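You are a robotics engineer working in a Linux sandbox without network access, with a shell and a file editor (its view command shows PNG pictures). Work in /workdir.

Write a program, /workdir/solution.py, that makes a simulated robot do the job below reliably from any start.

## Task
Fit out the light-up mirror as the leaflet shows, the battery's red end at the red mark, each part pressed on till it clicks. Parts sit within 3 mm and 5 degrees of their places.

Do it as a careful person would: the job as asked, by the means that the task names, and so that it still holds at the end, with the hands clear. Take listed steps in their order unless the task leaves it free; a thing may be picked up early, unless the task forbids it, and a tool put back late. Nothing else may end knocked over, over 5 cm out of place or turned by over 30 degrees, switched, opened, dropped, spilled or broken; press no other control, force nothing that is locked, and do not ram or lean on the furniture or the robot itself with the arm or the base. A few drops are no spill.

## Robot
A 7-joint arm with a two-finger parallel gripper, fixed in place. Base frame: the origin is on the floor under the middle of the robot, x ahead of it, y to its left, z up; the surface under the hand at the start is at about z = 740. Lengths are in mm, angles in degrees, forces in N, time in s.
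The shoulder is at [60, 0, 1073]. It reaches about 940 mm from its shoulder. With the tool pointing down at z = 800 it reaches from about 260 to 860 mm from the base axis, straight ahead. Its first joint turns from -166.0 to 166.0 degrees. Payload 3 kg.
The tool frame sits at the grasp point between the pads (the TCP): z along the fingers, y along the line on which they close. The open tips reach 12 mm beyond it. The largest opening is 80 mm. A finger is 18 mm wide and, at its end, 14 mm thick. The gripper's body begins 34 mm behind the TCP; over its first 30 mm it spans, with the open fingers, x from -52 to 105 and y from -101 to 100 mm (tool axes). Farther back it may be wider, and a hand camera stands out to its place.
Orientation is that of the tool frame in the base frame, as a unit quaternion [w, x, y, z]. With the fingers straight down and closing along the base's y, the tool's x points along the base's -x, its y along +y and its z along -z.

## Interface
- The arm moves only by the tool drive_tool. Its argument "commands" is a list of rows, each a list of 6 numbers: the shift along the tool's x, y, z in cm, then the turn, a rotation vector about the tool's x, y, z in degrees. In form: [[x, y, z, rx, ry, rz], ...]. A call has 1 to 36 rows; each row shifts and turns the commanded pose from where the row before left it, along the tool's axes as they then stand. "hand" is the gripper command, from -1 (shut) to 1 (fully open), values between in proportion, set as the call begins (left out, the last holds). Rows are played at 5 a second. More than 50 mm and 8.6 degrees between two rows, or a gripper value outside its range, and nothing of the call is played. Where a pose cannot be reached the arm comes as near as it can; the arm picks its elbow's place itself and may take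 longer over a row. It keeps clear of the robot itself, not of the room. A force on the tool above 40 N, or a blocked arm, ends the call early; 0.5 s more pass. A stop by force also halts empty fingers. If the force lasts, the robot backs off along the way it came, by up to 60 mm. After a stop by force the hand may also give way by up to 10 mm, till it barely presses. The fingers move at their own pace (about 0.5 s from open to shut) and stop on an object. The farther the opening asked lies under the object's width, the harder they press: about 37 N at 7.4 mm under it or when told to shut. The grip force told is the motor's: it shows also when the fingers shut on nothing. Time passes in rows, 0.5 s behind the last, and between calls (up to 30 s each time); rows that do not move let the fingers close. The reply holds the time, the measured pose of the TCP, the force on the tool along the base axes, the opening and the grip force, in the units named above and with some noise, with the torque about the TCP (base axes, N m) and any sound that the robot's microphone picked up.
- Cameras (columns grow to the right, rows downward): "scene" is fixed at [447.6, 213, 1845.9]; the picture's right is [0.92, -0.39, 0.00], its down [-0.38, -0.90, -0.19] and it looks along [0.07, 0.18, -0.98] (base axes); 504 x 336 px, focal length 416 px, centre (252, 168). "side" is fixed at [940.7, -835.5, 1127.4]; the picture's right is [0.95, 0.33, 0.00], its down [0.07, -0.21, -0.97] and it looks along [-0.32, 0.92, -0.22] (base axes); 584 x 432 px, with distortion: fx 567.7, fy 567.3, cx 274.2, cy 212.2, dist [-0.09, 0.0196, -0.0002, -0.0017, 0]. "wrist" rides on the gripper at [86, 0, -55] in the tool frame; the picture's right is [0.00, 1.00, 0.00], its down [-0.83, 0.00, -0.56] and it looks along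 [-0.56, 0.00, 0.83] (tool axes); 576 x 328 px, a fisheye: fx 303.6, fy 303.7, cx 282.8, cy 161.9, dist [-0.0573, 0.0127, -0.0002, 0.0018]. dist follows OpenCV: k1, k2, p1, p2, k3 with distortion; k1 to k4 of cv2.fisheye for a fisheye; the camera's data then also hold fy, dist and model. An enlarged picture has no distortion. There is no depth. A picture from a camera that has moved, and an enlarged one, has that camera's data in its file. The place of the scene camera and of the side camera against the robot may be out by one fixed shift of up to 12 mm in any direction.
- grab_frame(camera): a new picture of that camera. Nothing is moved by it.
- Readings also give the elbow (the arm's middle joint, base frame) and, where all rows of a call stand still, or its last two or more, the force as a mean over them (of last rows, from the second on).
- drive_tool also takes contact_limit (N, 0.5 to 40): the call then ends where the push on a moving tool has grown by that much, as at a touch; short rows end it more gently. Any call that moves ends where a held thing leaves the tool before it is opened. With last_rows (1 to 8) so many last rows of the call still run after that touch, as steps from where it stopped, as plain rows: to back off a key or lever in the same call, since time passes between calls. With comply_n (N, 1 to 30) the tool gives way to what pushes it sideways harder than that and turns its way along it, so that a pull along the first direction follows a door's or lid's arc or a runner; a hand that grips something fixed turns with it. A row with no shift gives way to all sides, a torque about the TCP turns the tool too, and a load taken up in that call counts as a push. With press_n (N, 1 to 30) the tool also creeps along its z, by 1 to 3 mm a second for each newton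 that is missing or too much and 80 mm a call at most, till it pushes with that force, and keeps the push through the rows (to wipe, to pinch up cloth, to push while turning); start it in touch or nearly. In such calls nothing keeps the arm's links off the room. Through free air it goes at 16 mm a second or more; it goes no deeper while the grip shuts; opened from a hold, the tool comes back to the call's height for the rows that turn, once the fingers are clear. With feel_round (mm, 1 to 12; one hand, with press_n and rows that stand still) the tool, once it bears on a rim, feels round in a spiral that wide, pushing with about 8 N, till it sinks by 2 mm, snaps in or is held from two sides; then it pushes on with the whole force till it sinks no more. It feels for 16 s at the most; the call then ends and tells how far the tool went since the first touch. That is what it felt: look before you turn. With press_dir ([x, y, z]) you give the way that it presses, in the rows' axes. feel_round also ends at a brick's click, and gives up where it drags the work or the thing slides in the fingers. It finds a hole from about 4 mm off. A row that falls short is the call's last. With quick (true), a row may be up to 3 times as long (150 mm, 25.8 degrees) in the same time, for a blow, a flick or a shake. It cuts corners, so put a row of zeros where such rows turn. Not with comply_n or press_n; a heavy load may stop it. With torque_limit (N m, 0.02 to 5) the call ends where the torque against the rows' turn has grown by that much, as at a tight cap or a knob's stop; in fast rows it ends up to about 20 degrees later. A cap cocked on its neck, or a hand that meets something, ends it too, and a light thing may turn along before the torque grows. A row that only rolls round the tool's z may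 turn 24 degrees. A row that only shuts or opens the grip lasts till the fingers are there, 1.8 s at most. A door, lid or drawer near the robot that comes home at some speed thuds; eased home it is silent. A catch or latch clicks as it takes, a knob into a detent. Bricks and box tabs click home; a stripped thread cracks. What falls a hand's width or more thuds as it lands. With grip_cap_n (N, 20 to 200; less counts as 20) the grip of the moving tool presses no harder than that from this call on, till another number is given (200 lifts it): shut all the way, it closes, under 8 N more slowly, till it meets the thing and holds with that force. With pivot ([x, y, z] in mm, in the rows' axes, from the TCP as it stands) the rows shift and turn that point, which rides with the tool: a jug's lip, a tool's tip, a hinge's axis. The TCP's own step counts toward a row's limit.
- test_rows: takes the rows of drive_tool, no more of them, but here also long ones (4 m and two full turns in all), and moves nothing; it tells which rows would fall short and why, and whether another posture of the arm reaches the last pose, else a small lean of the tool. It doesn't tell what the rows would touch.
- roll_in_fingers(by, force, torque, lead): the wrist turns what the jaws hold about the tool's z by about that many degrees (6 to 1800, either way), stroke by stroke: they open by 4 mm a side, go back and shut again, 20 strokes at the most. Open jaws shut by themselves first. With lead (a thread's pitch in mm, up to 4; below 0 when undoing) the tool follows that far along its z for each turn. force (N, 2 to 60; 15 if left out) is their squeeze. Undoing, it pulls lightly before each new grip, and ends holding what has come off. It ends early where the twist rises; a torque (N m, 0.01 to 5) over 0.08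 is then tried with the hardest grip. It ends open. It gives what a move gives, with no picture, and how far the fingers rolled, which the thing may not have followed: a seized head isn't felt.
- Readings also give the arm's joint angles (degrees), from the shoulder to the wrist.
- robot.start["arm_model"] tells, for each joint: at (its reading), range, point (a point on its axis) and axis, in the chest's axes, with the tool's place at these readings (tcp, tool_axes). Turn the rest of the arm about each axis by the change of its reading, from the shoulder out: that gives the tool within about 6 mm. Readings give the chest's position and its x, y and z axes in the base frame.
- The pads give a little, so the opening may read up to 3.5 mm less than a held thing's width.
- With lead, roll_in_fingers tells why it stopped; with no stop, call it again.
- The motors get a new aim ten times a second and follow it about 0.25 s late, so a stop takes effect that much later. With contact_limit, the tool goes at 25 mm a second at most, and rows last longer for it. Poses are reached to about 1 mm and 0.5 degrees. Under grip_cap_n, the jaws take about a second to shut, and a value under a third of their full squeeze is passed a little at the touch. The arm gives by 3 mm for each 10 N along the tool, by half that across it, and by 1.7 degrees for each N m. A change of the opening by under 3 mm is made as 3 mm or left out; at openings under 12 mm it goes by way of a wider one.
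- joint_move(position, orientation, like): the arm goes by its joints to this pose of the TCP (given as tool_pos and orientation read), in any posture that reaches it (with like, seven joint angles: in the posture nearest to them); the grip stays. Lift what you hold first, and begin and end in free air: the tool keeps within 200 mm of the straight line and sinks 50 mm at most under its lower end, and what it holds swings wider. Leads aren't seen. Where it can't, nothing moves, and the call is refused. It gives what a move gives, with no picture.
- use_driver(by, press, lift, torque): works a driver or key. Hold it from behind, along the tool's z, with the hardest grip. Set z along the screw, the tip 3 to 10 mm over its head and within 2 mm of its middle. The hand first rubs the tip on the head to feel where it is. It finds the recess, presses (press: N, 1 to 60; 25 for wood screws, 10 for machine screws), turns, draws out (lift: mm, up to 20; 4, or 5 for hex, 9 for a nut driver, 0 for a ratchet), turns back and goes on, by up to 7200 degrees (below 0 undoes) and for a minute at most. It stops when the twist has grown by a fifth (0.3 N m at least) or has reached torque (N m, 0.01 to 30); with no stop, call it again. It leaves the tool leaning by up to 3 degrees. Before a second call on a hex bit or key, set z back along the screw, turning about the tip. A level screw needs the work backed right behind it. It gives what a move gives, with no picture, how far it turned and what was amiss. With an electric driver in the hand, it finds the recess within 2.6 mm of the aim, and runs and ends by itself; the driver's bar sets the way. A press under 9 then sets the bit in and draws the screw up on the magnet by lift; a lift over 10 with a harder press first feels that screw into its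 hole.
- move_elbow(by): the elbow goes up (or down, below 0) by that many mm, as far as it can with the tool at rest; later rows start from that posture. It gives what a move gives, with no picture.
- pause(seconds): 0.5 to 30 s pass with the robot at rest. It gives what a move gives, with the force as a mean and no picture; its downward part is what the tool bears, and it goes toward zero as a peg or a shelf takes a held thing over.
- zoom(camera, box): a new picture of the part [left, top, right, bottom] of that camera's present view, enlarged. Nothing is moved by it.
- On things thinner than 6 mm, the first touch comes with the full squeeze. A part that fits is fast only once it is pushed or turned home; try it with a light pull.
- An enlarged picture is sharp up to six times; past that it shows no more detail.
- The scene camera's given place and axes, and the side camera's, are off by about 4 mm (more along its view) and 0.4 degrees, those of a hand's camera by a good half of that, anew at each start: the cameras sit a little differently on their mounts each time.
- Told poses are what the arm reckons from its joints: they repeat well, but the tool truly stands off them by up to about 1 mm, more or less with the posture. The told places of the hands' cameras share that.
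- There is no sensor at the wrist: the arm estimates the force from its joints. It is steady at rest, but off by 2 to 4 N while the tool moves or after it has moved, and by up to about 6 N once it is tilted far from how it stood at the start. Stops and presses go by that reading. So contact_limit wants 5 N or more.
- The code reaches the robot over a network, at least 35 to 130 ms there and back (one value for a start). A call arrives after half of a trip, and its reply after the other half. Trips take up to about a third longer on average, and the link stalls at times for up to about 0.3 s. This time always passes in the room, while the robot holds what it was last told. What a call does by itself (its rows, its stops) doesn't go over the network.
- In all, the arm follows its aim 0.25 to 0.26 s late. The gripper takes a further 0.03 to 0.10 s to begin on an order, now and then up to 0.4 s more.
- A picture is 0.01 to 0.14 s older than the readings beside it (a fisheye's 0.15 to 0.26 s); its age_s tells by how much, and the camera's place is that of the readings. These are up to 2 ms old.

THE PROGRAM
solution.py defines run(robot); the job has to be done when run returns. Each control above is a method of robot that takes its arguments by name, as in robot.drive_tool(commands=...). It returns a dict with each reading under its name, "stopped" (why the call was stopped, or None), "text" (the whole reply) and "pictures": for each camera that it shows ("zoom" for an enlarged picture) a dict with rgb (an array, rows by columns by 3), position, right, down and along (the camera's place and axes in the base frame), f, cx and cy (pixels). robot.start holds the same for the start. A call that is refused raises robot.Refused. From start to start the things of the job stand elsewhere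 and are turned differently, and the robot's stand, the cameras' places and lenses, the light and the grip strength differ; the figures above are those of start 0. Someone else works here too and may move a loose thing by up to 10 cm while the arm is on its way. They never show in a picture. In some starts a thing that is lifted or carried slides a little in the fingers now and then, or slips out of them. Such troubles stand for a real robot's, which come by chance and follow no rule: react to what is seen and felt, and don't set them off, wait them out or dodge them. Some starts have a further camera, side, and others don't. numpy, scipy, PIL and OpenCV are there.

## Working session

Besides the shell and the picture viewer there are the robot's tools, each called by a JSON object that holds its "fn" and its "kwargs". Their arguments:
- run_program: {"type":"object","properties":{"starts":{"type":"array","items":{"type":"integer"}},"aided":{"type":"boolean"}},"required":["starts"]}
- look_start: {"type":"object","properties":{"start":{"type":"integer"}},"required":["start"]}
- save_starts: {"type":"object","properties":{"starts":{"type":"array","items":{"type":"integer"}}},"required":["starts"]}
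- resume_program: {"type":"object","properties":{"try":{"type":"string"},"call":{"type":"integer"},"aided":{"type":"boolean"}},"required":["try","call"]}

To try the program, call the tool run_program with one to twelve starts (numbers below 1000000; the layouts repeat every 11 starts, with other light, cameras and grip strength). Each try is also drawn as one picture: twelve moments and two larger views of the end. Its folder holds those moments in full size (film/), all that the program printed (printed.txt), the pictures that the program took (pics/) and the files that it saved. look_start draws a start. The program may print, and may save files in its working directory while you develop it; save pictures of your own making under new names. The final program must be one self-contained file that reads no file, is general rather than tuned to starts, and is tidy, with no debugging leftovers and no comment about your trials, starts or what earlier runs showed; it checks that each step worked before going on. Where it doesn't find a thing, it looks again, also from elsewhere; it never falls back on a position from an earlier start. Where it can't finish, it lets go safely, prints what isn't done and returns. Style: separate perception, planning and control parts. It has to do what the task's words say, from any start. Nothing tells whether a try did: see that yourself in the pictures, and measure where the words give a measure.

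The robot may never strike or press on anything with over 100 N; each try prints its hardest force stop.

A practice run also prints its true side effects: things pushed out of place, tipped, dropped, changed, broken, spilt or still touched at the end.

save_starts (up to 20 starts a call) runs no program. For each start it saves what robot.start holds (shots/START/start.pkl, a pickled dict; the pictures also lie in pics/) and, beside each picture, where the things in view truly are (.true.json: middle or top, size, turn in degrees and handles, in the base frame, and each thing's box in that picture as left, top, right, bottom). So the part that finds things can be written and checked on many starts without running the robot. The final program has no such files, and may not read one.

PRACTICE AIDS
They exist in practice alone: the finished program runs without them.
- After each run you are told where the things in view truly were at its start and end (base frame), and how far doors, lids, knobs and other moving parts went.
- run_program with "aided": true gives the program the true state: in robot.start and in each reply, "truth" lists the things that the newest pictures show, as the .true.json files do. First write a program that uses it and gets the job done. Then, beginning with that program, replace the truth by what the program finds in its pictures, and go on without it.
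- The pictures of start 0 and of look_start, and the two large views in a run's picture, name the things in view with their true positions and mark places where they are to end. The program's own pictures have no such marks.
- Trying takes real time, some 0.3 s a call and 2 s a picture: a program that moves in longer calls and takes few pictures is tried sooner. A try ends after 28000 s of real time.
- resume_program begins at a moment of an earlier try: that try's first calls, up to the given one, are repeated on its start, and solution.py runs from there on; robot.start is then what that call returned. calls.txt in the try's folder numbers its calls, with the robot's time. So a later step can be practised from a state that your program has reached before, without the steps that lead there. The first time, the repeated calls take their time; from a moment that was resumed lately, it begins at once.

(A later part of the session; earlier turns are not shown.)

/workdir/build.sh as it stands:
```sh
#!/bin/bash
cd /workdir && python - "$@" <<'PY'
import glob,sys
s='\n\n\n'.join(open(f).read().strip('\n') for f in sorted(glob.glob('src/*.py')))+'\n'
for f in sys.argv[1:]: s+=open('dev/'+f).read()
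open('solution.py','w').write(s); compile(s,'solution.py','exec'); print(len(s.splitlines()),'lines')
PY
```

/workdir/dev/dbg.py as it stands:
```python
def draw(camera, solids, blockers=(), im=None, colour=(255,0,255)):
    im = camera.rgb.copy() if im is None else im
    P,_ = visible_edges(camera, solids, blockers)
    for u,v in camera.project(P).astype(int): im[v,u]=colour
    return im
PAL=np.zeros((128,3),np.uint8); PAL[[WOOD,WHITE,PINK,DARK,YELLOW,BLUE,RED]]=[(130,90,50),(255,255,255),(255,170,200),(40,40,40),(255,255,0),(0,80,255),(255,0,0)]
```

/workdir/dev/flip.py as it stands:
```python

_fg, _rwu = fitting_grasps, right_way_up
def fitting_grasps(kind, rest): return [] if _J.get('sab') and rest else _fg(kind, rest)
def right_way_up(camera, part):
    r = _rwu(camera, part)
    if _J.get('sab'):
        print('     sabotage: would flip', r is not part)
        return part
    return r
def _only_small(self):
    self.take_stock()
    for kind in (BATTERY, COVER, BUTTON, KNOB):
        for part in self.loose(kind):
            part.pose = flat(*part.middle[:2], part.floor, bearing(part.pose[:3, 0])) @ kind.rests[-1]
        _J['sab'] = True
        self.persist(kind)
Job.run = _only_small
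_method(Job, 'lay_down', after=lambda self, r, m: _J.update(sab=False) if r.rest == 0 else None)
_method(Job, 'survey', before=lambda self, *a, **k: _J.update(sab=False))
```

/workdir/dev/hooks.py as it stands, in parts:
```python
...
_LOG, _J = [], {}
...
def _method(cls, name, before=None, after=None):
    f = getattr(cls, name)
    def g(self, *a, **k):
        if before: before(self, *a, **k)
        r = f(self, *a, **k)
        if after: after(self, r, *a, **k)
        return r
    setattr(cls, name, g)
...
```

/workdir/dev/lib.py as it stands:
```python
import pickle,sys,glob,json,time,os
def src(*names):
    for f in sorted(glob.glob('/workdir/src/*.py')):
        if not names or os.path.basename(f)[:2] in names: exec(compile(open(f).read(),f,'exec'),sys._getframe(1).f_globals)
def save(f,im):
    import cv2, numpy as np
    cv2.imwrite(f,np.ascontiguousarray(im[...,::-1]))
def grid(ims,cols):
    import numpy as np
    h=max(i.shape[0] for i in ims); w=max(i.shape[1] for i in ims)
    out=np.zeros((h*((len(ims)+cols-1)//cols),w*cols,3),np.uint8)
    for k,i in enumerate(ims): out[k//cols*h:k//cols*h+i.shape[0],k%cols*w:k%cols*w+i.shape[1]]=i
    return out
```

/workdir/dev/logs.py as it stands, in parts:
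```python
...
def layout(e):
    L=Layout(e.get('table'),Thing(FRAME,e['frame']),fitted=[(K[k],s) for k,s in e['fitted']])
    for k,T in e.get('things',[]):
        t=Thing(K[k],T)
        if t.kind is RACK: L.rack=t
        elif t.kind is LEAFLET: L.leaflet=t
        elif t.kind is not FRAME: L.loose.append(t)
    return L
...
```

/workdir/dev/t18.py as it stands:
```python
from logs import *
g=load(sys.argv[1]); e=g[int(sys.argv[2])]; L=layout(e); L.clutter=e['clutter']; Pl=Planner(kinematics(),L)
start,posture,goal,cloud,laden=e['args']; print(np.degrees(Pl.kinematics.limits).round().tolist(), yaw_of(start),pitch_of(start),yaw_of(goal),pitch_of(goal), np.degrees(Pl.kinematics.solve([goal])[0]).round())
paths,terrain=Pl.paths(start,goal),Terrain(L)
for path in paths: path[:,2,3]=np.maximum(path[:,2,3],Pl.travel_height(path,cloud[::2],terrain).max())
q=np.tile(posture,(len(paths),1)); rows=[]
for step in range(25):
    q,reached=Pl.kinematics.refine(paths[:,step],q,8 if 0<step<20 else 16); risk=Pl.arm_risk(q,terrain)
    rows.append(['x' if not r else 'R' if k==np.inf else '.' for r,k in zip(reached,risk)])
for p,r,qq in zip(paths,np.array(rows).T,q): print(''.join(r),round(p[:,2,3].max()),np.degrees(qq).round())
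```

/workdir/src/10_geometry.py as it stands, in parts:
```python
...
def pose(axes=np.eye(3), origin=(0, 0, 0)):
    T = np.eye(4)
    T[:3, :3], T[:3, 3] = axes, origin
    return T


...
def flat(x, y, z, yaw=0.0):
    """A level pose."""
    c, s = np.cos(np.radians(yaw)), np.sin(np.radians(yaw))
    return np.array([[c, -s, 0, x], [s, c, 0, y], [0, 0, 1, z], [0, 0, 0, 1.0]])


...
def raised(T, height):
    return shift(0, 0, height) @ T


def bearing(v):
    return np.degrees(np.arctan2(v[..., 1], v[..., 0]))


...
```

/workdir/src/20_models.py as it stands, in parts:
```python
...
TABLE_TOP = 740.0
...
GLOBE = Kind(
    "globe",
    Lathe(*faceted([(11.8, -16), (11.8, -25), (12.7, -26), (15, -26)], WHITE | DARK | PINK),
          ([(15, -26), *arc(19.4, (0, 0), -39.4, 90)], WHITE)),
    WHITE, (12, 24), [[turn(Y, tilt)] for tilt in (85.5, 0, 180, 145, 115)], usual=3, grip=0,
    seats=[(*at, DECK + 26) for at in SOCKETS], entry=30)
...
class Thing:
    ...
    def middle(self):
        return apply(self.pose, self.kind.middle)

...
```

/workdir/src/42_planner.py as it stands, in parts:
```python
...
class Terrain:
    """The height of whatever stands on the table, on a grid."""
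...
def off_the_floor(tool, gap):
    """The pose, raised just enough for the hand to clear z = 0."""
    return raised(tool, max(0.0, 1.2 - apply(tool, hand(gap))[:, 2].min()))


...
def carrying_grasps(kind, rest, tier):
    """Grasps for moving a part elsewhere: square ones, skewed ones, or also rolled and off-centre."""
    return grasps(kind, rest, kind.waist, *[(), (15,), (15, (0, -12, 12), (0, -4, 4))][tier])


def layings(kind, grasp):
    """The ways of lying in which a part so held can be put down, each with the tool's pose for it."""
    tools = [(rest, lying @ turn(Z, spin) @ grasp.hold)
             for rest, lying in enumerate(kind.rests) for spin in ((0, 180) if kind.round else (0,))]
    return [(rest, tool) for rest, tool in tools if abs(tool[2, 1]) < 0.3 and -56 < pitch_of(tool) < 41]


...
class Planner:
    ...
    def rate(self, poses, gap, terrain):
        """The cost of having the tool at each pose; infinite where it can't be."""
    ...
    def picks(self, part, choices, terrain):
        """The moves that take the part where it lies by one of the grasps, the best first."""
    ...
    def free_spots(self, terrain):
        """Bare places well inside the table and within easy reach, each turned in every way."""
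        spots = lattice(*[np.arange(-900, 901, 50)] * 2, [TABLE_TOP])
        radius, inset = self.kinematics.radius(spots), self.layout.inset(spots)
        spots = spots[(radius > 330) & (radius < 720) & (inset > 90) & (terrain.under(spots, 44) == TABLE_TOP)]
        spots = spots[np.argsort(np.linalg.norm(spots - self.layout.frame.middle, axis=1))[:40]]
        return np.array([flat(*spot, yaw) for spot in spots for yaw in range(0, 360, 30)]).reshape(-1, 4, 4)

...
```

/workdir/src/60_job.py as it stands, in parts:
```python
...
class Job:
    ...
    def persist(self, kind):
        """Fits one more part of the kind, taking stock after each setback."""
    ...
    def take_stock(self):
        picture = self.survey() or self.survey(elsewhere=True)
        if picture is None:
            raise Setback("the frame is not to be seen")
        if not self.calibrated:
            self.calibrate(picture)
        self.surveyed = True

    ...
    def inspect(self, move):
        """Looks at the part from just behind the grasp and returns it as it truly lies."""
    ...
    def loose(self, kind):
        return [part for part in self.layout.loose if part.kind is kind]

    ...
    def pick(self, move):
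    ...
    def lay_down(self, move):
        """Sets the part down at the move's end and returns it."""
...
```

```bash
cd /workdir/dev && for a in "027_start4 34" "027_start4 39" "022_start16 36"; do echo == $a; python t18.py $a | awk 'NR==1||NR%5==0' | cut -c1-260| sed 's/^\[\[-164.*119.0\]\]//' | head -8; done; grep -B4 -A2 NOROUTE ../runs/027_start4/printed.txt | cut -c1-170; cat e10.py | head -30; cat inject.py
```

```text
== 027_start4 34
 89.56996305293056 107.7192173392354 -90.13120901734194 -53.99999999999999 [[ 16.  55.  -7.  80. -51.  70. -49.]]
.xxxxxxxxxxxxxxxxxxxxxxxx 955 [159.  90.  99.  11. 134. 104. 114.]
...........xxxxxxxxxx.... 924 [ 51.  59. -55.  87. -10.  62. -75.]
..............Rxxxxxxxxxx 955 [-14.  94. -51.  11.  13. 157. -71.]
.............xxxxxxxxxx.. 922 [  7.  43.   7.  84. -58.  80. -52.]
..............Rxxxxxxxxxx 955 [-30.  94. 116. 107. 159. 154. -82.]
.......xxx............... 922 [ 17.  43.  -8.  84. -50.  75. -55.]
..Rxxxxxxxxxxxxxxxxxxxxxx 955 [ -8.  94. -41.  11. -13. 155. -92.]
== 027_start4 39
 90.16202399221869 0.08115511629851674 180.0 -53.99999999999999 [[ -1.  64.  -0.  59.  -1. 112.  -1.]]
..xxxxxxxxxxxxxxxxxxx...x 811 [-148.  -94.   95.   53.   67.  133.  -30.]
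........................x 811 [-148.  -94.   94.   53.   67.  133.  -30.]
........................x 811 [-148.  -94.   95.   53.   67.  133.  -30.]
................xxxxxxx.x 811 [-148.  -94.   95.   53.   67.  133.  -30.]
................xxxxxxx.x 811 [-148.  -94.   95.   53.   67.  133.  -30.]
.......................xx 813 [-148.  -94.   94.   54.   67.  133.  -30.]
.......................xx 811 [-148.  -94.   94.   53.   67.  133.  -30.]
== 022_start16 36
 -59.74577415216064 0.5116903744724787 120.2543894351883 -50.00000000000001 [[-15.  65.   2.  56.  32.  97.  39.]]
......xxxxxxxxxxxxxxxxxxx 823 [-159.  -51.  159.   82.   47.   84. -204.]
........................x 823 [-159.  -93.   94.   54.  113.  131.   30.]
........................x 823 [-159.  -93.   94.   54.  112.  130.   30.]
...............xxxxxxxxxx 823 [-159.  -94.   59.   86.  159.  162. -204.]
...............xxxxxxxxxx 823 [-159.  -51.  159.   82.   47.   85. -204.]
....................xxxxx 823 [-159.  -93.   94.   54.  113.  131.   30.]
........................x 823 [-159.  -93.   94.   54.  113.  131.   30.]
t573 pick button [700.0, 50.0] pitch -54 gap 31 cost 55.6 -> [750.0, -59.0]
   gap 16.8 31.1
     {'contact_limit': 7} [750.1, -59.1, 864.5] F [-0.5, -4.1, -0.7] gap 16.8  stop
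     {'hand': -0.2} [750.1, -59.1, 864.5] F [-0.9, -4.4, -1.2] gap 30.8 thud 
  NOROUTE 34 [-10.0, 87.0, -32.0, 46.0, 123.0, 131.0, -122.0] [750.0, -59.0, 864.0] [750.0, -11.0, 811.0]
button: the arm did not get there
  #35 survey True [8, 8, 0, 0, 1, 1] odd [] [395.9, 396.0, 753.0]
--
     {'contact_limit': 8} [-0.3, 0.3, 13.9] F [1.4, 0.1, -1.3] gap 17.0  
     {'contact_limit': 7} [-0.8, 0.0, 8.0] F [1.6, -0.2, -1.3] gap 17.0  stop
     {'contact_limit': 15.0} [-0.7, -0.1, 2.0] F [0.5, -0.7, -1.8] gap 17.0  stop
     {'contact_limit': 31.0} [-1.2, 0.0, -0.3] F [-1.2, -1.9, 0.3] gap 17.0 snap stop
  NOROUTE 39 [-48.0, -34.0, 121.0, 143.0, 60.0, 33.0, 113.0] [250.0, 399.0, 807.0] [632.0, -13.0, 811.0]
knob: the arm did not get there
  #40 survey True [8, 8, 0, 0, 0, 1] odd [] [395.9, 396.0, 753.0]

def run(robot):
    robot.start['pictures'] = {n: robot.grab_frame(camera=n)['pictures'][n] for n in ('scene', 'wrist')}
    job = Job(robot)
    print(job.arm.state['joint angles'], job.kinematics.sag(job.arm.posture, job.arm.tool))
    for i in range(2):
        job.park()
        print(job.arm.state['joint angles'], job.kinematics.sag(job.arm.posture, job.arm.tool), job.arm.state['time_s'])
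    print(job.arm.state['text'])

_rng = np.random.default_rng()
_travel = Arm.travel
def _dropping(self, *legs, pace):
    job = _J['job']
    if job.carrying and len(legs) == 3 and _J.pop('drop', False):
        rows = [row for leg in legs for row in rows_along(leg, pace) + [STILL]]
        k = int(_rng.integers(1, len(rows)))
        self.drive(rows[:k]); self.drive([STILL] * 2, hand=float(min(1, (self.gap + 5) / 40 - 1)))
        print('  INJECT drop', job.carrying.part.kind.name, _r(self.tool[:3, 3], 0))
        self.drive([STILL] * 4, hand=-1.0); self.drive(rows[k:] + [STILL] * 2)
    else:
        _travel(self, *legs, pace=pace)
Arm.travel = _dropping
def _arm_fault(self, r, m):
    kind = m.part.kind
    _J['drop'] = _rng.random() < (0.08 if kind in (LAMP, GLOBE) else 0.35) and _J.setdefault('n', {}).get(kind, 0) < (2 if kind in (LAMP, GLOBE) else 1)
    if _J['drop']: _J['n'][kind] = _J['n'].get(kind, 0) + 1
    elif m.seat and _rng.random() < 0.1:
        d = _rng.choice([6, 12, 25, 70]) * heading(_rng.choice([0, 90, 180, 270, _rng.uniform(0, 360)]) + yaw_of(self.layout.frame.pose))
        a = _rng.choice([0, 0, 3, -12])
        D = sliding(self.layout.frame)([d[0], d[1], a])
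        self.layout.frame = Thing(FRAME, D @ self.layout.frame.pose); m.put = D @ m.put
        print('  INJECT frame', _r(d), a)
_method(Job, 'pick', after=_arm_fault)
_read = read_layout
def read_layout(view, layout, refuted):
    r = _read(view, layout, refuted)
    hide = _J.setdefault('hide', _rng.choice([None, None, KNOB, BUTTON, BATTERY, COVER]))
    if hide and r and len(layout.empty_seats(GLOBE)) == 0 and not _J.get('swept'):
        layout.loose = [p for p in layout.loose if p.kind is not hide]; print('  INJECT hide', hide.name)
    return r
def _hide_now(self, kind):
    if kind is _J.get('hide') and not _J.get('swept'): self.layout.loose = [p for p in self.layout.loose if p.kind is not kind]
_method(Job, 'fit_one', before=_hide_now)
_method(Job, 'sweep', before=lambda self, k: print('  SWEEP', k.name, _t()), after=lambda self, r, k: (_J.update(swept=True), print('  SWEPT', [_r(p.middle) for p in self.loose(k)], _t())))
```

```bash
cd /workdir/dev && cat > flip2.py <<'PY'

_lay = layings
_loose = Job.loose
def _near(self, kind):
    parts = _loose(self, kind)
    return [p for p in parts if kind is not GLOBE or _J.get('spot') is None or np.linalg.norm((p.middle - _J['spot'])[:2]) < 75]
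Job.loose = _near
_method(Job, 'lay_down', after=lambda self, r, m: _J.update(spot=r.middle))
def _mouth_up(self):
    global layings
    self.take_stock()
    for _ in range(3):
        _J['spot'] = None
        part = min((p for p in self.loose(GLOBE) if p.rest == 0), key=lambda p: np.linalg.norm(p.middle - self.layout.frame.middle))
        part = self.inspect(self.planner.picks(part, carrying_grasps(GLOBE, 0, 0), Terrain(self.layout, part))[0])
        terrain = Terrain(self.layout, part); spots = self.planner.free_spots(terrain); best = []
        for move in self.planner.picks(part, carrying_grasps(GLOBE, 0, 0), terrain)[:12]:
            for rest, tool in layings(GLOBE, move.grasp):
                if rest == 3:
                    poses = spots[::7] @ raised(off_the_floor(tool, move.gap), 0.3)
                    c = self.planner.rate(poses, move.gap, terrain) + 2 * np.random.rand(len(poses))
                    best.append(replace(move, cost=move.cost + c.min(), put=poses[c.argmin()]))
        move = min(best, key=lambda m: m.cost)
        print('SABOTAGE'); self.pick(move); p = self.lay_down(move)
        p.pose = flat(*p.middle[:2], TABLE_TOP, bearing(p.pose[:3, 2])) @ GLOBE.rests[0]
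        try:
            self.persist(GLOBE)
        except DeadEnd as e:
            print('DEAD', e)
    _J['spot'] = None
    _small(self)
_small = Job.run
Job.run = _mouth_up
PY
cd .. && ./build.sh hooks.py flip.py flip2.py
```

```text
2055 lines
```

{"fn": "run_program", "kwargs": {"starts": [9,0,3,7]}}

```text
start 9: the program ran to its end; ended at 47 s after 27 calls; force stops 0; side effects: none; picture: runs/029_start9/film.png
truly, at the start (base frame, mm): mirror frame middle [589.0, -108.0, 759.0], turned -91.0 degrees; plug-in lamp middle [714.0, -380.0, 748.0], turned 100.0 degrees; frosted globe middle [696.0, 111.0, 758.0], turned 145.0 degrees; plug-in lamp middle [450.0, -419.0, 748.0], turned -169.0 degrees; frosted globe middle [714.0, 182.0, 758.0], turned -107.0 degrees; plug-in lamp middle [363.0, -393.0, 748.0], turned 156.0 degrees; frosted globe middle [423.0, 131.0, 758.0], turned 158.0 degrees; plug-in lamp middle [353.0, -314.0, 748.0], turned 130.0 degrees; frosted globe middle [451.0, 215.0, 758.0], turned -72.0 degrees; plug-in lamp middle [484.0, -298.0, 748.0], turned -117.0 degrees; frosted globe middle [389.0, 32.0, 758.0], turned -101.0 degrees; plug-in lamp middle [701.0, -292.0, 748.0], turned 22.0 degrees; frosted globe middle [594.0, 366.0, 758.0], turned 139.0 degrees; plug-in lamp middle [526.0, -479.0, 748.0], turned -28.0 degrees; frosted globe middle [530.0, 112.0, 758.0], turned 63.0 degrees; plug-in lamp middle [411.0, -159.0, 748.0], turned -143.0 degrees
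truly, at the end (base frame, mm): mirror frame middle [589.0, -108.0, 759.0], turned -91.0 degrees; plug-in lamp middle [714.0, -380.0, 748.0], turned 100.0 degrees; frosted globe middle [696.0, 111.0, 758.0], turned 145.0 degrees; plug-in lamp middle [450.0, -419.0, 748.0], turned -169.0 degrees; frosted globe middle [714.0, 182.0, 758.0], turned -107.0 degrees; plug-in lamp middle [363.0, -393.0, 748.0], turned 156.0 degrees; frosted globe middle [423.0, 131.0, 758.0], turned 158.0 degrees; plug-in lamp middle [353.0, -314.0, 748.0], turned 130.0 degrees; frosted globe middle [451.0, 215.0, 758.0], turned -72.0 degrees; plug-in lamp middle [484.0, -298.0, 748.0], turned -117.0 degrees; frosted globe middle [389.0, 32.0, 758.0], turned -101.0 degrees; plug-in lamp middle [701.0, -292.0, 748.0], turned 22.0 degrees; frosted globe middle [594.0, 366.0, 758.0], turned 139.0 degrees; plug-in lamp middle [526.0, -479.0, 748.0], turned -28.0 degrees; frosted globe middle [530.0, 112.0, 758.0], turned 63.0 degrees; plug-in lamp middle [411.0, -159.0, 748.0], turned -143.0 degrees
                                                                                                                                                                                                                                                                                                                                                                                                                                                                                                                                                                                                                                                                                                                                                                                                                                                                                                                                                                                                                                                                                                                                                                                                                                                                                                                                                           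                                                                                                                                                                                                                                                                                                                                                                                                                                                                                                                                                                                                                                                                                                                                                                                                                                                                                                                                                                                                                                                                                                                                                                                                     
END fitted 0 sim 46 real 51 cpu 16

start 0: the program ran to its end; ended at 48 s after 27 calls; force stops 0; side effects: none; picture: runs/029_start0/film.png
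truly, at the start (base frame, mm): mirror frame middle [490.0, 362.0, 759.0], turned -45.0 degrees; plug-in lamp middle [826.0, 284.0, 748.0], turned -123.0 degrees; frosted globe middle [182.0, 628.0, 758.0], turned -36.0 degrees; plug-in lamp middle [799.0, 314.0, 748.0], turned 9.0 degrees; frosted globe middle [448.0, 645.0, 758.0], turned -162.0 degrees; plug-in lamp middle [789.0, 258.0, 748.0], turned 116.0 degrees; frosted globe middle [424.0, 569.0, 758.0], turned -65.0 degrees; plug-in lamp middle [875.0, 145.0, 748.0], turned 33.0 degrees; frosted globe middle [264.0, 482.0, 758.0], turned 39.0 degrees; plug-in lamp middle [628.0, 143.0, 748.0], turned -24.0 degrees; frosted globe middle [118.0, 519.0, 758.0], turned -45.0 degrees; plug-in lamp middle [756.0, 383.0, 748.0], turned -46.0 degrees; frosted globe middle [525.0, 593.0, 758.0], turned 107.0 degrees; plug-in lamp middle [800.0, 0.0, 748.0], turned -99.0 degrees; frosted globe middle [347.0, 595.0, 758.0], turned -106.0 degrees; plug-in lamp middle [886.0, 214.0, 748.0], turned 39.0 degrees
truly, at the end (base frame, mm): mirror frame middle [490.0, 362.0, 759.0], turned -45.0 degrees; plug-in lamp middle [826.0, 284.0, 748.0], turned -123.0 degrees; frosted globe middle [182.0, 628.0, 758.0], turned -36.0 degrees; plug-in lamp middle [799.0, 314.0, 748.0], turned 9.0 degrees; frosted globe middle [448.0, 645.0, 758.0], turned -162.0 degrees; plug-in lamp middle [789.0, 258.0, 748.0], turned 116.0 degrees; frosted globe middle [424.0, 569.0, 758.0], turned -65.0 degrees; plug-in lamp middle [875.0, 145.0, 748.0], turned 33.0 degrees; frosted globe middle [264.0, 482.0, 758.0], turned 39.0 degrees; plug-in lamp middle [628.0, 143.0, 748.0], turned -24.0 degrees; frosted globe middle [118.0, 519.0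, 758.0], turned -45.0 degrees; plug-in lamp middle [756.0, 383.0, 748.0], turned -46.0 degrees; frosted globe middle [525.0, 593.0, 758.0], turned 107.0 degrees; plug-in lamp middle [800.0, 0.0, 748.0], turned -99.0 degrees; frosted globe middle [347.0, 595.0, 758.0], turned -106.0 degrees; plug-in lamp middle [886.0, 214.0, 748.0], turned 39.0 degrees
                                                                                                                                                                                                                                                                                                                                                                                                                                                                                                                                                                                                                                                                                                                                                                                                                                                                                                                                                                                                                                                                                                                                                                                                                                                                                                                                                                                                                                                                                                                                                                                                                                                                                                                                                                                                                                                                                                                                                                                                                                                                                                                            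                                                                                                                                                                                                                                                                                                                                                                                                                                    
END fitted 0 sim 48 real 53 cpu 18

start 3: the program ran to its end; ended at 1276 s after 491 calls; force stops 0; side effects: none; picture: runs/029_start3/film.png
truly, at the start (base frame, mm): mirror frame middle [416.0, 292.0, 759.0], turned -34.0 degrees; plug-in lamp middle [493.0, 37.0, 748.0], turned -8.0 degrees; frosted globe middle [370.0, 535.0, 763.0], turned -40.0 degrees; plug-in lamp middle [569.0, 82.0, 748.0], turned -99.0 degrees; frosted globe middle [530.0, 488.0, 758.0], turned -154.0 degrees; plug-in lamp middle [583.0, 409.0, 748.0], turned 14.0 degrees; frosted globe middle [303.0, 719.0, 758.0], turned 99.0 degrees; plug-in lamp middle [611.0, 143.0, 748.0], turned 166.0 degrees; frosted globe middle [309.0, 558.0, 758.0], turned 143.0 degrees; plug-in lamp middle [877.0, 227.0, 748.0], turned 41.0 degrees; frosted globe middle [346.0, 626.0, 758.0], turned 156.0 degrees; plug-in lamp middle [873.0, 135.0, 748.0], turned 165.0 degrees; frosted globe middle [453.0, 569.0, 758.0], turned 80.0 degrees; plug-in lamp middle [652.0, 359.0, 748.0], turned -11.0 degrees; frosted globe middle [280.0, 467.0, 758.0], turned -116.0 degrees; plug-in lamp middle [642.0, 95.0, 748.0], turned 59.0 degrees
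truly, at the end (base frame, mm): mirror frame middle [416.0, 291.0, 759.0], turned -34.0 degrees; plug-in lamp middle [493.0, 37.0, 748.0], turned -8.0 degrees; frosted globe middle [370.0, 535.0, 763.0], turned -40.0 degrees; plug-in lamp middle [569.0, 82.0, 748.0], turned -99.0 degrees; frosted globe middle [335.0, 378.0, 789.0], turned -63.0 degrees; plug-in lamp middle [583.0, 409.0, 748.0], turned 14.0 degrees; frosted globe middle [303.0, 719.0, 758.0], turned 99.0 degrees; plug-in lamp middle [611.0, 143.0, 748.0], turned 166.0 degrees; frosted globe middle [309.0, 558.0, 758.0], turned 143.0 degrees; plug-in lamp middle [877.0, 227.0, 748.0], turned 41.0 degrees; frosted globe middle [346.0, 626.0, 758.0], turned 156.0 degrees; plug-in lamp middle [873.0, 135.0, 748.0], turned 165.0 degrees; frosted globe middle [487.0, 189.0, 789.0], turned -165.0 degrees; plug-in lamp middle [652.0, 359.0, 748.0], turned -11.0 degrees; frosted globe middle [294.0, 318.0, 789.0], turned -49.0 degrees; plug-in lamp middle [642.0, 95.0, 748.0], turned 59.0 degrees
                                                                                                                                                                                                                                                                                                                                                                                                                                                                                                                                                                                                                                                                                                                                                                                                                                                                                                                                                                                                                                                                                                                                                                                                                                                                                                                                                                             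                                                                                                                                                                                                                                                                                                                                                                                                                                                                                                                                                                                                                                                                                                                                                                                                                                                                                                                                                                                                                                                                                                                                                                              
END fitted 7 sim 1276 real 1133 cpu 245

start 7: the program ran to its end; ended at 1379 s after 566 calls; force stops 0; side effects: none; picture: runs/029_start7/film.png
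truly, at the start (base frame, mm): mirror frame middle [680.0, 31.0, 759.0], turned 174.0 degrees; plug-in lamp middle [462.0, -215.0, 748.0], turned -96.0 degrees; frosted globe middle [829.0, 278.0, 758.0], turned -114.0 degrees; plug-in lamp middle [601.0, -460.0, 748.0], turned -121.0 degrees; frosted globe middle [782.0, 366.0, 758.0], turned -71.0 degrees; plug-in lamp middle [488.0, -265.0, 748.0], turned 42.0 degrees; frosted globe middle [545.0, 371.0, 758.0], turned 145.0 degrees; plug-in lamp middle [794.0, -361.0, 748.0], turned 4.0 degrees; frosted globe middle [425.0, -13.0, 758.0], turned -35.0 degrees; plug-in lamp middle [511.0, -159.0, 748.0], turned 134.0 degrees; frosted globe middle [459.0, 184.0, 758.0], turned 142.0 degrees; plug-in lamp middle [552.0, -404.0, 748.0], turned -153.0 degrees; frosted globe middle [555.0, 224.0, 758.0], turned -148.0 degrees; plug-in lamp middle [644.0, -147.0, 748.0], turned 173.0 degrees; frosted globe middle [678.0, 311.0, 758.0], turned -6.0 degrees; plug-in lamp middle [711.0, -197.0, 748.0], turned 61.0 degrees
truly, at the end (base frame, mm): mirror frame middle [680.0, 30.0, 759.0], turned 174.0 degrees; plug-in lamp middle [462.0, -215.0, 748.0], turned -96.0 degrees; frosted globe middle [829.0, 278.0, 758.0], turned -114.0 degrees; plug-in lamp middle [601.0, -460.0, 748.0], turned -121.0 degrees; frosted globe middle [782.0, 366.0, 758.0], turned -71.0 degrees; plug-in lamp middle [488.0, -265.0, 748.0], turned 42.0 degrees; frosted globe middle [545.0, 371.0, 758.0], turned 145.0 degrees; plug-in lamp middle [794.0, -361.0, 748.0], turned 4.0 degrees; frosted globe middle [793.0, -9.0, 789.0], turned -156.0 degrees; plug-in lamp middle [511.0, -159.0, 748.0], turned 134.0 degrees; frosted globe middle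 [459.0, 184.0, 758.0], turned 142.0 degrees; plug-in lamp middle [552.0, -404.0, 748.0], turned -153.0 degrees; frosted globe middle [785.0, -82.0, 789.0], turned -156.0 degrees; plug-in lamp middle [644.0, -147.0, 748.0], turned 173.0 degrees; frosted globe middle [678.0, 311.0, 758.0], turned -6.0 degrees; plug-in lamp middle [711.0, -197.0, 748.0], turned 61.0 degrees
                                                                                                                                                                                                                                                                                                                                                                                                                                                                                                                                                                                                                                                                                                                                                                                                                                                                                                                                                                                                                                                                                                                                                                                                                                                                                                                                                                                                                                                                                                                                                                                                                                                                                                                                                                                                                                                                                                                                                                                                                                                                                                         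                                                                                                                                                                                                                                                                                                                                                                                                                                                  
END fitted 7 sim 1379 real 1238 cpu 227
```

```bash
cd /workdir && grep -v '^ *$' runs/029_start9/printed.txt | cut -c1-160 | tail -22 | head -16; for s in 3 7; do echo == $s; grep -v '^ *$' runs/029_start$s/printed.txt | grep -E "examine|pick|SABO|^[a-z]+:|DEAD|NOROUTE|survey|thud|RUB" | cut -c1-130 | head -100; done
```

```text
  #0 survey True [8, 8, 1, 1, 1, 1] odd [] [595.7, -111.5, 753.0]
  #1 marks True
  #2 marks True
  #3 marks True
  #4 marks True
  #5 marks True
  mount [-4.24, -3.58, 4.05] [0.04, 0.03, -0.11] frame [589.3, -107.8, 753.0] -91.08 misfit 0.35
  scene [-9.7, 3.4, 9.9] [0.0, 0.0, -0.4]
  #6 survey True [8, 8, 1, 1, 1, 1] odd [] [589.3, -107.8, 753.0]
  #7 examine globe 0 [529.9, 112.2] moved [0.6, 0.1, 0.0] 1 q0.88
Stopped: min() iterable argument is empty.
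Not done: 8 x lamp.
Not done: 8 x globe.
Not done: 1 x battery.
Not done: 1 x cover.
Not done: 1 x button.
== 3
  #0 survey True [8, 8, 1, 1, 1, 1] odd [('globe', 1)] [421.3, 299.0, 753.0]
  #6 survey True [8, 8, 1, 1, 1, 1] odd [('globe', 1)] [417.3, 292.6, 753.0]
  #7 examine globe 0 [279.6, 467.3] moved [0.2, 0.6, 0.0] 0 q0.90
SABOTAGE
t44 pick globe [280.0, 467.0] pitch 15 gap 52 cost 1.0 -> [97.0, 602.0]
  #8 examine globe 0 [99.9, 603.7] moved [-0.1, 3.5, 0.0] 7 q0.72
t71 pick globe [100.0, 604.0] pitch -54 gap 52 cost 1.5 -> (-116, -46, 52.0)
globe: the part has shifted in the fingers
  #11 survey True [8, 8, 1, 1, 1, 1] odd [('globe', 1)] [417.3, 292.6, 753.0]
  #14 examine globe 2 [98.4, 604.5] moved [0.1, 0.1, 3.3] 89 q0.77
t140 pick globe [98.0, 605.0] pitch -9 gap 52 cost 46.3 -> [199.0, 649.0]
  #15 examine globe 4 [197.3, 647.3] moved [-2.1, -2.5, 0.5] 10 q0.84
t186 pick globe [197.0, 647.0] pitch -10 gap 52 cost 4.3 -> [148.0, 651.0]
  #16 examine globe 0 [154.1, 653.0] moved [3.9, 3.7, 0.0] 2 q0.88
t222 pick globe [154.0, 653.0] pitch -54 gap 52 cost 1.5 -> (-116, -46, 52.0)
  #19 examine globe 0 [530.4, 489.0] moved [1.4, -0.4, 0.0] 1 q0.88
SABOTAGE
t264 pick globe [530.0, 489.0] pitch 15 gap 52 cost 0.6 -> [53.0, 652.0]
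  #20 examine globe 2 [53.2, 658.4] moved [3.2, 9.0, 3.3] 81 q0.87
  #21 examine globe 2 [53.1, 659.2] moved [-0.0, 0.8, 0.0] 0 q0.86
t310 pick globe [53.0, 659.0] pitch 9 gap 52 cost 46.8 -> [499.0, 499.0]
  #22 examine globe 4 [492.8, 504.3] moved [-6.3, 4.4, 0.4] 15 q0.89
t352 pick globe [493.0, 504.0] pitch -9 gap 52 cost 5.0 -> [148.0, 651.0]
  #23 examine globe 0 [150.1, 647.2] moved [-0.3, -2.8, 0.0] 1 q0.96
t394 pick globe [150.0, 647.0] pitch -54 gap 52 cost 1.5 -> (-116, 27, 52.0)
  #26 examine globe 0 [453.2, 570.1] moved [2.0, 0.0, 0.0] 0 q0.86
SABOTAGE
t435 pick globe [453.0, 570.0] pitch 15 gap 52 cost 0.6 -> [752.0, -97.0]
  #27 examine globe 2 [747.2, -90.1] moved [-1.6, 9.2, 3.3] 81 q0.74
t473 pick globe [747.0, -90.0] pitch -6 gap 52 cost 45.4 -> [750.0, -99.0]
  #28 examine globe 4 [750.3, -96.5] moved [0.3, 3.3, 0.4] 9 q0.92
t525 pick globe [750.0, -96.0] pitch 9 gap 52 cost 3.7 -> [750.0, -102.0]
  #29 examine globe 0 [749.0, -99.0] moved [-1.2, 1.0, 0.0] 0 q0.90
t562 pick globe [749.0, -99.0] pitch -54 gap 52 cost 1.5 -> (116, -46, 52.0)
  #32 survey True [8, 5, 1, 1, 1, 1] odd [('globe', 1)] [417.3, 292.6, 753.0]
  #33 examine battery 3 [711.8, 297.5] moved [0.1, -2.3, 0.0] 1 q0.99
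t629 pick battery [712.0, 298.0] pitch -0 gap 67 cost 66.3 -> [700.0, -50.0]
  #34 examine battery 3 [699.3, -50.7] moved [-1.2, -0.1, 0.0] 0 q0.96
t671 pick battery [699.0, -51.0] pitch -54 gap 67 cost 46.2 -> [750.0, -145.0]
  #35 examine battery 2 [749.2, -151.2] moved [-1.7, -0.1, 0.0] 1 q0.88
  #36 examine battery 2 [749.4, -151.6] moved [0.3, -0.5, 0.0] 0 q0.84
t716 pick battery [749.0, -152.0] pitch -54 gap 67 cost 12.9 -> [750.0, -152.0]
  #37 examine battery 3 [747.4, -149.6] moved [-2.0, 0.3, 0.0] 180 q0.99
t754 pick battery [747.0, -150.0] pitch -54 gap 67 cost 22.1 -> [750.0, -145.0]
  #38 examine battery 2 [750.6, -148.9] moved [0.6, 0.4, 0.0] 0 q0.79
  #39 examine battery 2 [751.2, -149.8] moved [0.6, -0.9, 0.0] 0 q0.79
t803 pick battery [751.0, -150.0] pitch -54 gap 67 cost 10.0 -> (0, -100, 17.0)
  #42 examine cover 3 [713.2, 46.5] moved [-2.5, -2.5, 0.0] 1 q0.94
t856 pick cover [713.0, 47.0] pitch -0 gap 74 cost 65.9 -> [700.0, -50.0]
  #43 examine cover 3 [699.0, -50.5] moved [-1.5, 0.1, 0.0] 0 q0.89
t897 pick cover [699.0, -50.0] pitch -54 gap 74 cost 40.2 -> [696.0, -106.0]
  #44 examine cover 2 [699.1, -101.7] moved [-0.1, -1.1, 0.0] 0 q0.98
  #45 examine cover 2 [699.2, -101.2] moved [0.0, 0.5, 0.0] 0 q0.84
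t942 pick cover [699.0, -101.0] pitch -54 gap 74 cost 10.4 -> [700.0, -102.0]
  #46 examine cover 3 [699.7, -101.3] moved [-0.7, -0.7, 0.0] 180 q0.76
t980 pick cover [700.0, -101.0] pitch -54 gap 74 cost 16.8 -> [696.0, -106.0]
  #47 examine cover 1 [699.2, -102.4] moved [-0.4, -0.9, 0.0] 0 q0.90
  #48 examine cover 1 [699.4, -101.9] moved [0.2, 0.4, 0.0] 0 q0.78
t1026 pick cover [699.0, -102.0] pitch -54 gap 74 cost 7.7 -> (0, -100, 26.0)
  #53 examine button 2 [596.1, -3.3] moved [-3.8, -1.5, 0.0] 0 q0.93
t1082 pick button [596.0, -3.0] pitch -54 gap 31 cost 55.6 -> [695.0, -108.0]
  #54 examine button 1 [704.4, -104.0] moved [4.7, -4.0, 0.0] 176 q0.94
  #55 examine button 1 [704.6, -103.7] moved [0.2, 0.3, 0.0] 0 q0.96
t1131 pick button [705.0, -104.0] pitch -54 gap 31 cost 24.0 -> [750.0, -57.0]
  #56 examine button 0 [750.6, -51.6] moved [0.1, 0.0, 0.0] 0 q0.87
t1175 pick button [751.0, -52.0] pitch -0 gap 31 cost 3.3 -> (-105, -100, 26.0)
  #59 examine knob 0 [653.6, 31.2] moved [-2.5, -2.0, 0.0] 180 q0.86
t1234 pick knob [654.0, 31.0] pitch -0 gap 37 cost 1.6 -> (105, -100, 26.0)
== 7
  #0 survey True [8, 8, 1, 1, 1, 1] odd [] [677.7, 22.7, 753.0]
  #6 survey True [8, 8, 1, 1, 1, 1] odd [] [679.9, 30.0, 753.0]
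  #7 examine globe 0 [473.2, 67.3] moved [-0.4, -1.1, 0.0] 0 q0.92
SABOTAGE
t41 pick globe [473.0, 67.0] pitch -30 gap 52 cost 1.1 -> [502.0, -503.0]
  #8 examine globe 4 [507.3, -500.5] moved [7.5, -1.1, 1.4] 30 q0.87
t70 pick globe [507.0, -501.0] pitch -5 gap 52 cost 4.2 -> [498.0, -500.0]
  #9 examine globe 0 [502.4, -496.1] moved [3.1, 4.5, 0.0] 6 q0.81
t104 pick globe [502.0, -496.0] pitch -54 gap 52 cost 2.0 -> (-116, -46, 52.0)
  RUB
  RUB
  RUB
  RUB
globe: it did not go into its seat
  #18 survey True [8, 8, 1, 1, 1, 1] odd [] [679.9, 30.0, 753.0]
  #21 examine globe 4 [506.3, -495.0] moved [3.8, 1.2, 2.1] 44 q0.86
t241 pick globe [506.0, -495.0] pitch 8 gap 52 cost 3.9 -> [499.0, -502.0]
  #22 examine globe 0 [497.2, -500.0] moved [-2.9, 0.1, 0.0] 0 q0.88
t275 pick globe [497.0, -500.0] pitch -54 gap 52 cost 1.5 -> (-116, -46, 52.0)
  #25 examine globe 0 [555.4, 224.0] moved [-2.3, 3.0, 0.0] 171 q0.87
SABOTAGE
t322 pick globe [555.0, 224.0] pitch 15 gap 52 cost 0.8 -> [547.0, 502.0]
  #26 examine globe 2 [545.9, 504.0] moved [-4.2, 4.1, 3.3] 73 q0.86
t357 pick globe [546.0, 504.0] pitch -8 gap 52 cost 45.2 -> [550.0, 499.0]
  #27 examine globe 4 [557.1, 500.4] moved [7.3, 0.6, 0.4] 13 q0.90
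t403 pick globe [557.0, 500.0] pitch 8 gap 52 cost 3.8 -> [548.0, 501.0]
  #28 examine globe 0 [550.9, 501.5] moved [1.3, 1.7, 0.0] 2 q0.97
t441 pick globe [551.0, 501.0] pitch -54 gap 52 cost 1.7 -> (-116, 100, 52.0)
  #31 examine globe 0 [424.3, -13.1] moved [0.3, -1.1, 0.0] 1 q0.93
SABOTAGE
t483 pick globe [424.0, -13.0] pitch -30 gap 52 cost 1.0 -> [497.0, -502.0]
  #32 examine globe 2 [496.7, -509.0] moved [-2.7, -9.3, 3.3] 82 q0.81
  #33 examine globe 2 [496.7, -508.0] moved [0.0, 1.0, 0.0] 0 q0.84
t533 pick globe [497.0, -508.0] pitch -6 gap 52 cost 45.3 -> [499.0, -550.0]
  #34 examine globe 4 [489.7, -545.4] moved [-9.5, 4.8, 0.6] 21 q0.88
  #35 examine globe 4 [490.1, -545.6] moved [0.4, -0.1, 0.0] 1 q0.82
t580 pick globe [490.0, -546.0] pitch 11 gap 52 cost 4.1 -> [498.0, -551.0]
  #36 examine globe 0 [502.5, -554.9] moved [2.3, -5.0, 0.0] 2 q0.94
t615 pick globe [503.0, -555.0] pitch -54 gap 52 cost 1.9 -> (-116, 27, 52.0)
  #39 survey True [8, 5, 1, 1, 1, 1] odd [] [679.9, 30.0, 753.0]
  #40 examine battery 3 [547.6, -297.7] moved [2.8, -0.7, 0.0] 0 q0.91
t678 pick battery [548.0, -298.0] pitch -0 gap 41 cost 65.8 -> [500.0, -500.0]
  #41 examine battery 3 [500.5, -500.7] moved [0.2, -1.1, 0.0] 1 q0.99
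t716 pick battery [500.0, -501.0] pitch -54 gap 67 cost 46.2 -> [497.0, -505.0]
  #42 examine battery 2 [498.7, -499.0] moved [-1.7, 0.8, 0.0] 0 q0.66
  #43 examine battery 2 [499.2, -499.1] moved [0.4, -0.1, 0.0] 0 q0.83
t763 pick battery [499.0, -499.0] pitch -54 gap 67 cost 12.6 -> [501.0, -548.0]
  #44 examine battery 3 [500.3, -549.6] moved [1.1, 1.0, 0.0] 180 q1.00
t802 pick battery [500.0, -550.0] pitch -0 gap 41 cost 65.2 -> [500.0, -500.0]
  #45 examine battery 3 [500.0, -501.0] moved [-0.1, -0.9, 0.0] 0 q0.98
t840 pick battery [500.0, -501.0] pitch -54 gap 67 cost 19.6 -> [495.0, -553.0]
  #46 examine battery 2 [500.1, -550.1] moved [-0.2, 1.0, 0.0] 0 q0.71
  #47 examine battery 2 [500.1, -550.3] moved [0.1, -0.2, 0.0] 0 q0.86
t881 pick battery [500.0, -550.0] pitch -54 gap 67 cost 8.0 -> (0, -100, 17.0)
  #50 examine cover 3 [445.6, -117.5] moved [1.2, -0.6, 0.0] 1 q0.78
t937 pick cover [446.0, -117.0] pitch -15 gap 48 cost 66.3 -> [501.0, -500.0]
  #51 examine cover 3 [499.9, -501.2] moved [-0.3, -0.4, 0.0] 0 q0.91
t975 pick cover [500.0, -501.0] pitch -54 gap 74 cost 41.0 -> [496.0, -506.0]
  #52 examine cover 1 [500.5, -499.2] moved [0.4, 1.4, 0.0] 0 q0.82
  #53 examine cover 1 [500.2, -500.1] moved [-0.3, -0.9, 0.0] 0 q0.98
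t1023 pick cover [500.0, -500.0] pitch -54 gap 74 cost 10.4 -> [500.0, -502.0]
  #54 examine cover 3 [498.9, -498.0] moved [-0.7, 2.2, 0.0] 180 q0.81
t1060 pick cover [499.0, -498.0] pitch -0 gap 48 cost 65.1 -> [500.0, -500.0]
  #55 examine cover 3 [500.8, -501.9] moved [0.8, -1.0, 0.0] 0 q1.00
t1093 pick cover [501.0, -502.0] pitch -54 gap 74 cost 15.3 -> [494.0, -554.0]
  #56 examine cover 2 [500.8, -550.0] moved [0.2, 0.5, 0.0] 0 q0.87
  #57 examine cover 2 [500.4, -550.1] moved [-0.4, -0.2, 0.0] 0 q0.92
t1135 pick cover [500.0, -550.0] pitch -54 gap 74 cost 6.3 -> (0, -100, 26.0)
  #62 examine button 2 [699.6, -146.1] moved [0.6, -0.8, 0.0] 0 q0.99
t1191 pick button [700.0, -146.0] pitch -54 gap 24 cost 58.7 -> [545.0, -308.0]
  #63 examine button 1 [548.2, -297.2] moved [-1.5, 2.6, 0.0] 180 q0.93
  #64 examine button 1 [548.3, -297.9] moved [0.1, -0.7, 0.0] 0 q0.97
t1238 pick button [548.0, -298.0] pitch -54 gap 31 cost 22.3 -> [494.0, -504.0]
  #65 examine button 0 [499.1, -494.0] moved [-0.9, 5.6, 0.0] 0 q0.92
t1278 pick button [499.0, -494.0] pitch -0 gap 31 cost 0.3 -> (-105, -100, 26.0)
  #68 examine knob 0 [469.5, -350.9] moved [3.5, -1.5, 0.0] 180 q0.78
t1328 pick knob [469.0, -351.0] pitch -0 gap 37 cost 1.0 -> (105, -100, 26.0)
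```

```bash
cd /workdir && grep -v '^ *$' runs/029_start7/printed.txt | cut -c1-150 | sed -n 14,42p; cd dev; python logs.py 029_start7 9 11 13 17 21 && cp ../m1.png ../m2.png; python logs.py 029_start3 8 10 14
```

```text
  #8 examine globe 4 [507.3, -500.5] moved [7.5, -1.1, 1.4] 30 q0.87
t70 pick globe [507.0, -501.0] pitch -5 gap 52 cost 4.2 -> [498.0, -500.0]
   gap 36.3 38.0
  #9 examine globe 0 [502.4, -496.1] moved [3.1, 4.5, 0.0] 6 q0.81
t104 pick globe [502.0, -496.0] pitch -54 gap 52 cost 2.0 -> (-116, -46, 52.0)
   gap 37.1 38.3
  #10 frame [-0.2, -0.2, 0.4] [0.0, 0.0, -0.0] q0.96
  #11 held [0.6, -0.4, -0.3] [0.0, -1.3, 0.0] q0.79
     {'contact_limit': 8} [0.7, 0.6, 34.3] F [0.8, -1.4, -0.2] gap 37.1  
     {'contact_limit': 7} [-1.2, -0.4, 15.4] F [-0.7, -2.1, 1.0] gap 37.1  stop
     {'contact_limit': 15.0} [-0.1, 0.2, 15.3] F [-1.3, -1.7, 1.7] gap 37.1  stop
  RUB
     {'contact_limit': 20} [-0.4, 0.4, 15.3] F [-5.6, -1.8, 8.7] gap 37.1  
     {'contact_limit': 12} [-0.0, 0.1, 15.3] F [-2.5, -1.7, 2.5] gap 37.1  stop
  #12 frame [-0.3, -0.3, 0.4] [0.0, 0.0, -0.0] q0.97
  #13 held [0.4, -0.4, -0.5] [-0.0, -1.5, -0.0] q0.80
     {'contact_limit': 8} [0.4, -0.4, 33.8] F [1.0, -1.6, -0.9] gap 37.1  
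     {'contact_limit': 7} [0.5, 0.2, 15.1] F [-0.5, -3.0, 1.4] gap 37.1  stop
     {'contact_limit': 15.0} [0.8, 0.2, 15.0] F [-0.1, -2.4, 1.4] gap 37.1  stop
  RUB
     {'contact_limit': 20} [0.7, 0.8, 15.1] F [-5.9, -1.5, 11.0] gap 37.1  
     {'contact_limit': 12} [1.0, 0.5, 15.0] F [-2.7, -2.0, 4.4] gap 37.1  stop
  #14 frame [-0.3, -0.3, 0.4] [0.0, 0.0, -0.0] q0.96
  #15 held [0.3, -0.5, -0.2] [-0.0, -3.7, -0.0] q0.80
     {'contact_limit': 8} [1.3, -0.3, 34.1] F [-0.5, -1.8, -0.5] gap 37.1  
     {'contact_limit': 7} [0.9, -0.4, 15.2] F [0.2, -1.2, -0.3] gap 37.1  stop
     {'contact_limit': 15.0} [1.4, -0.0, 15.3] F [-0.3, -2.2, 1.4] gap 37.1  stop
  RUB
     {'contact_limit': 20} [0.8, 0.8, 15.0] F [-2.6, -2.0, 11.0] gap 37.1  
```

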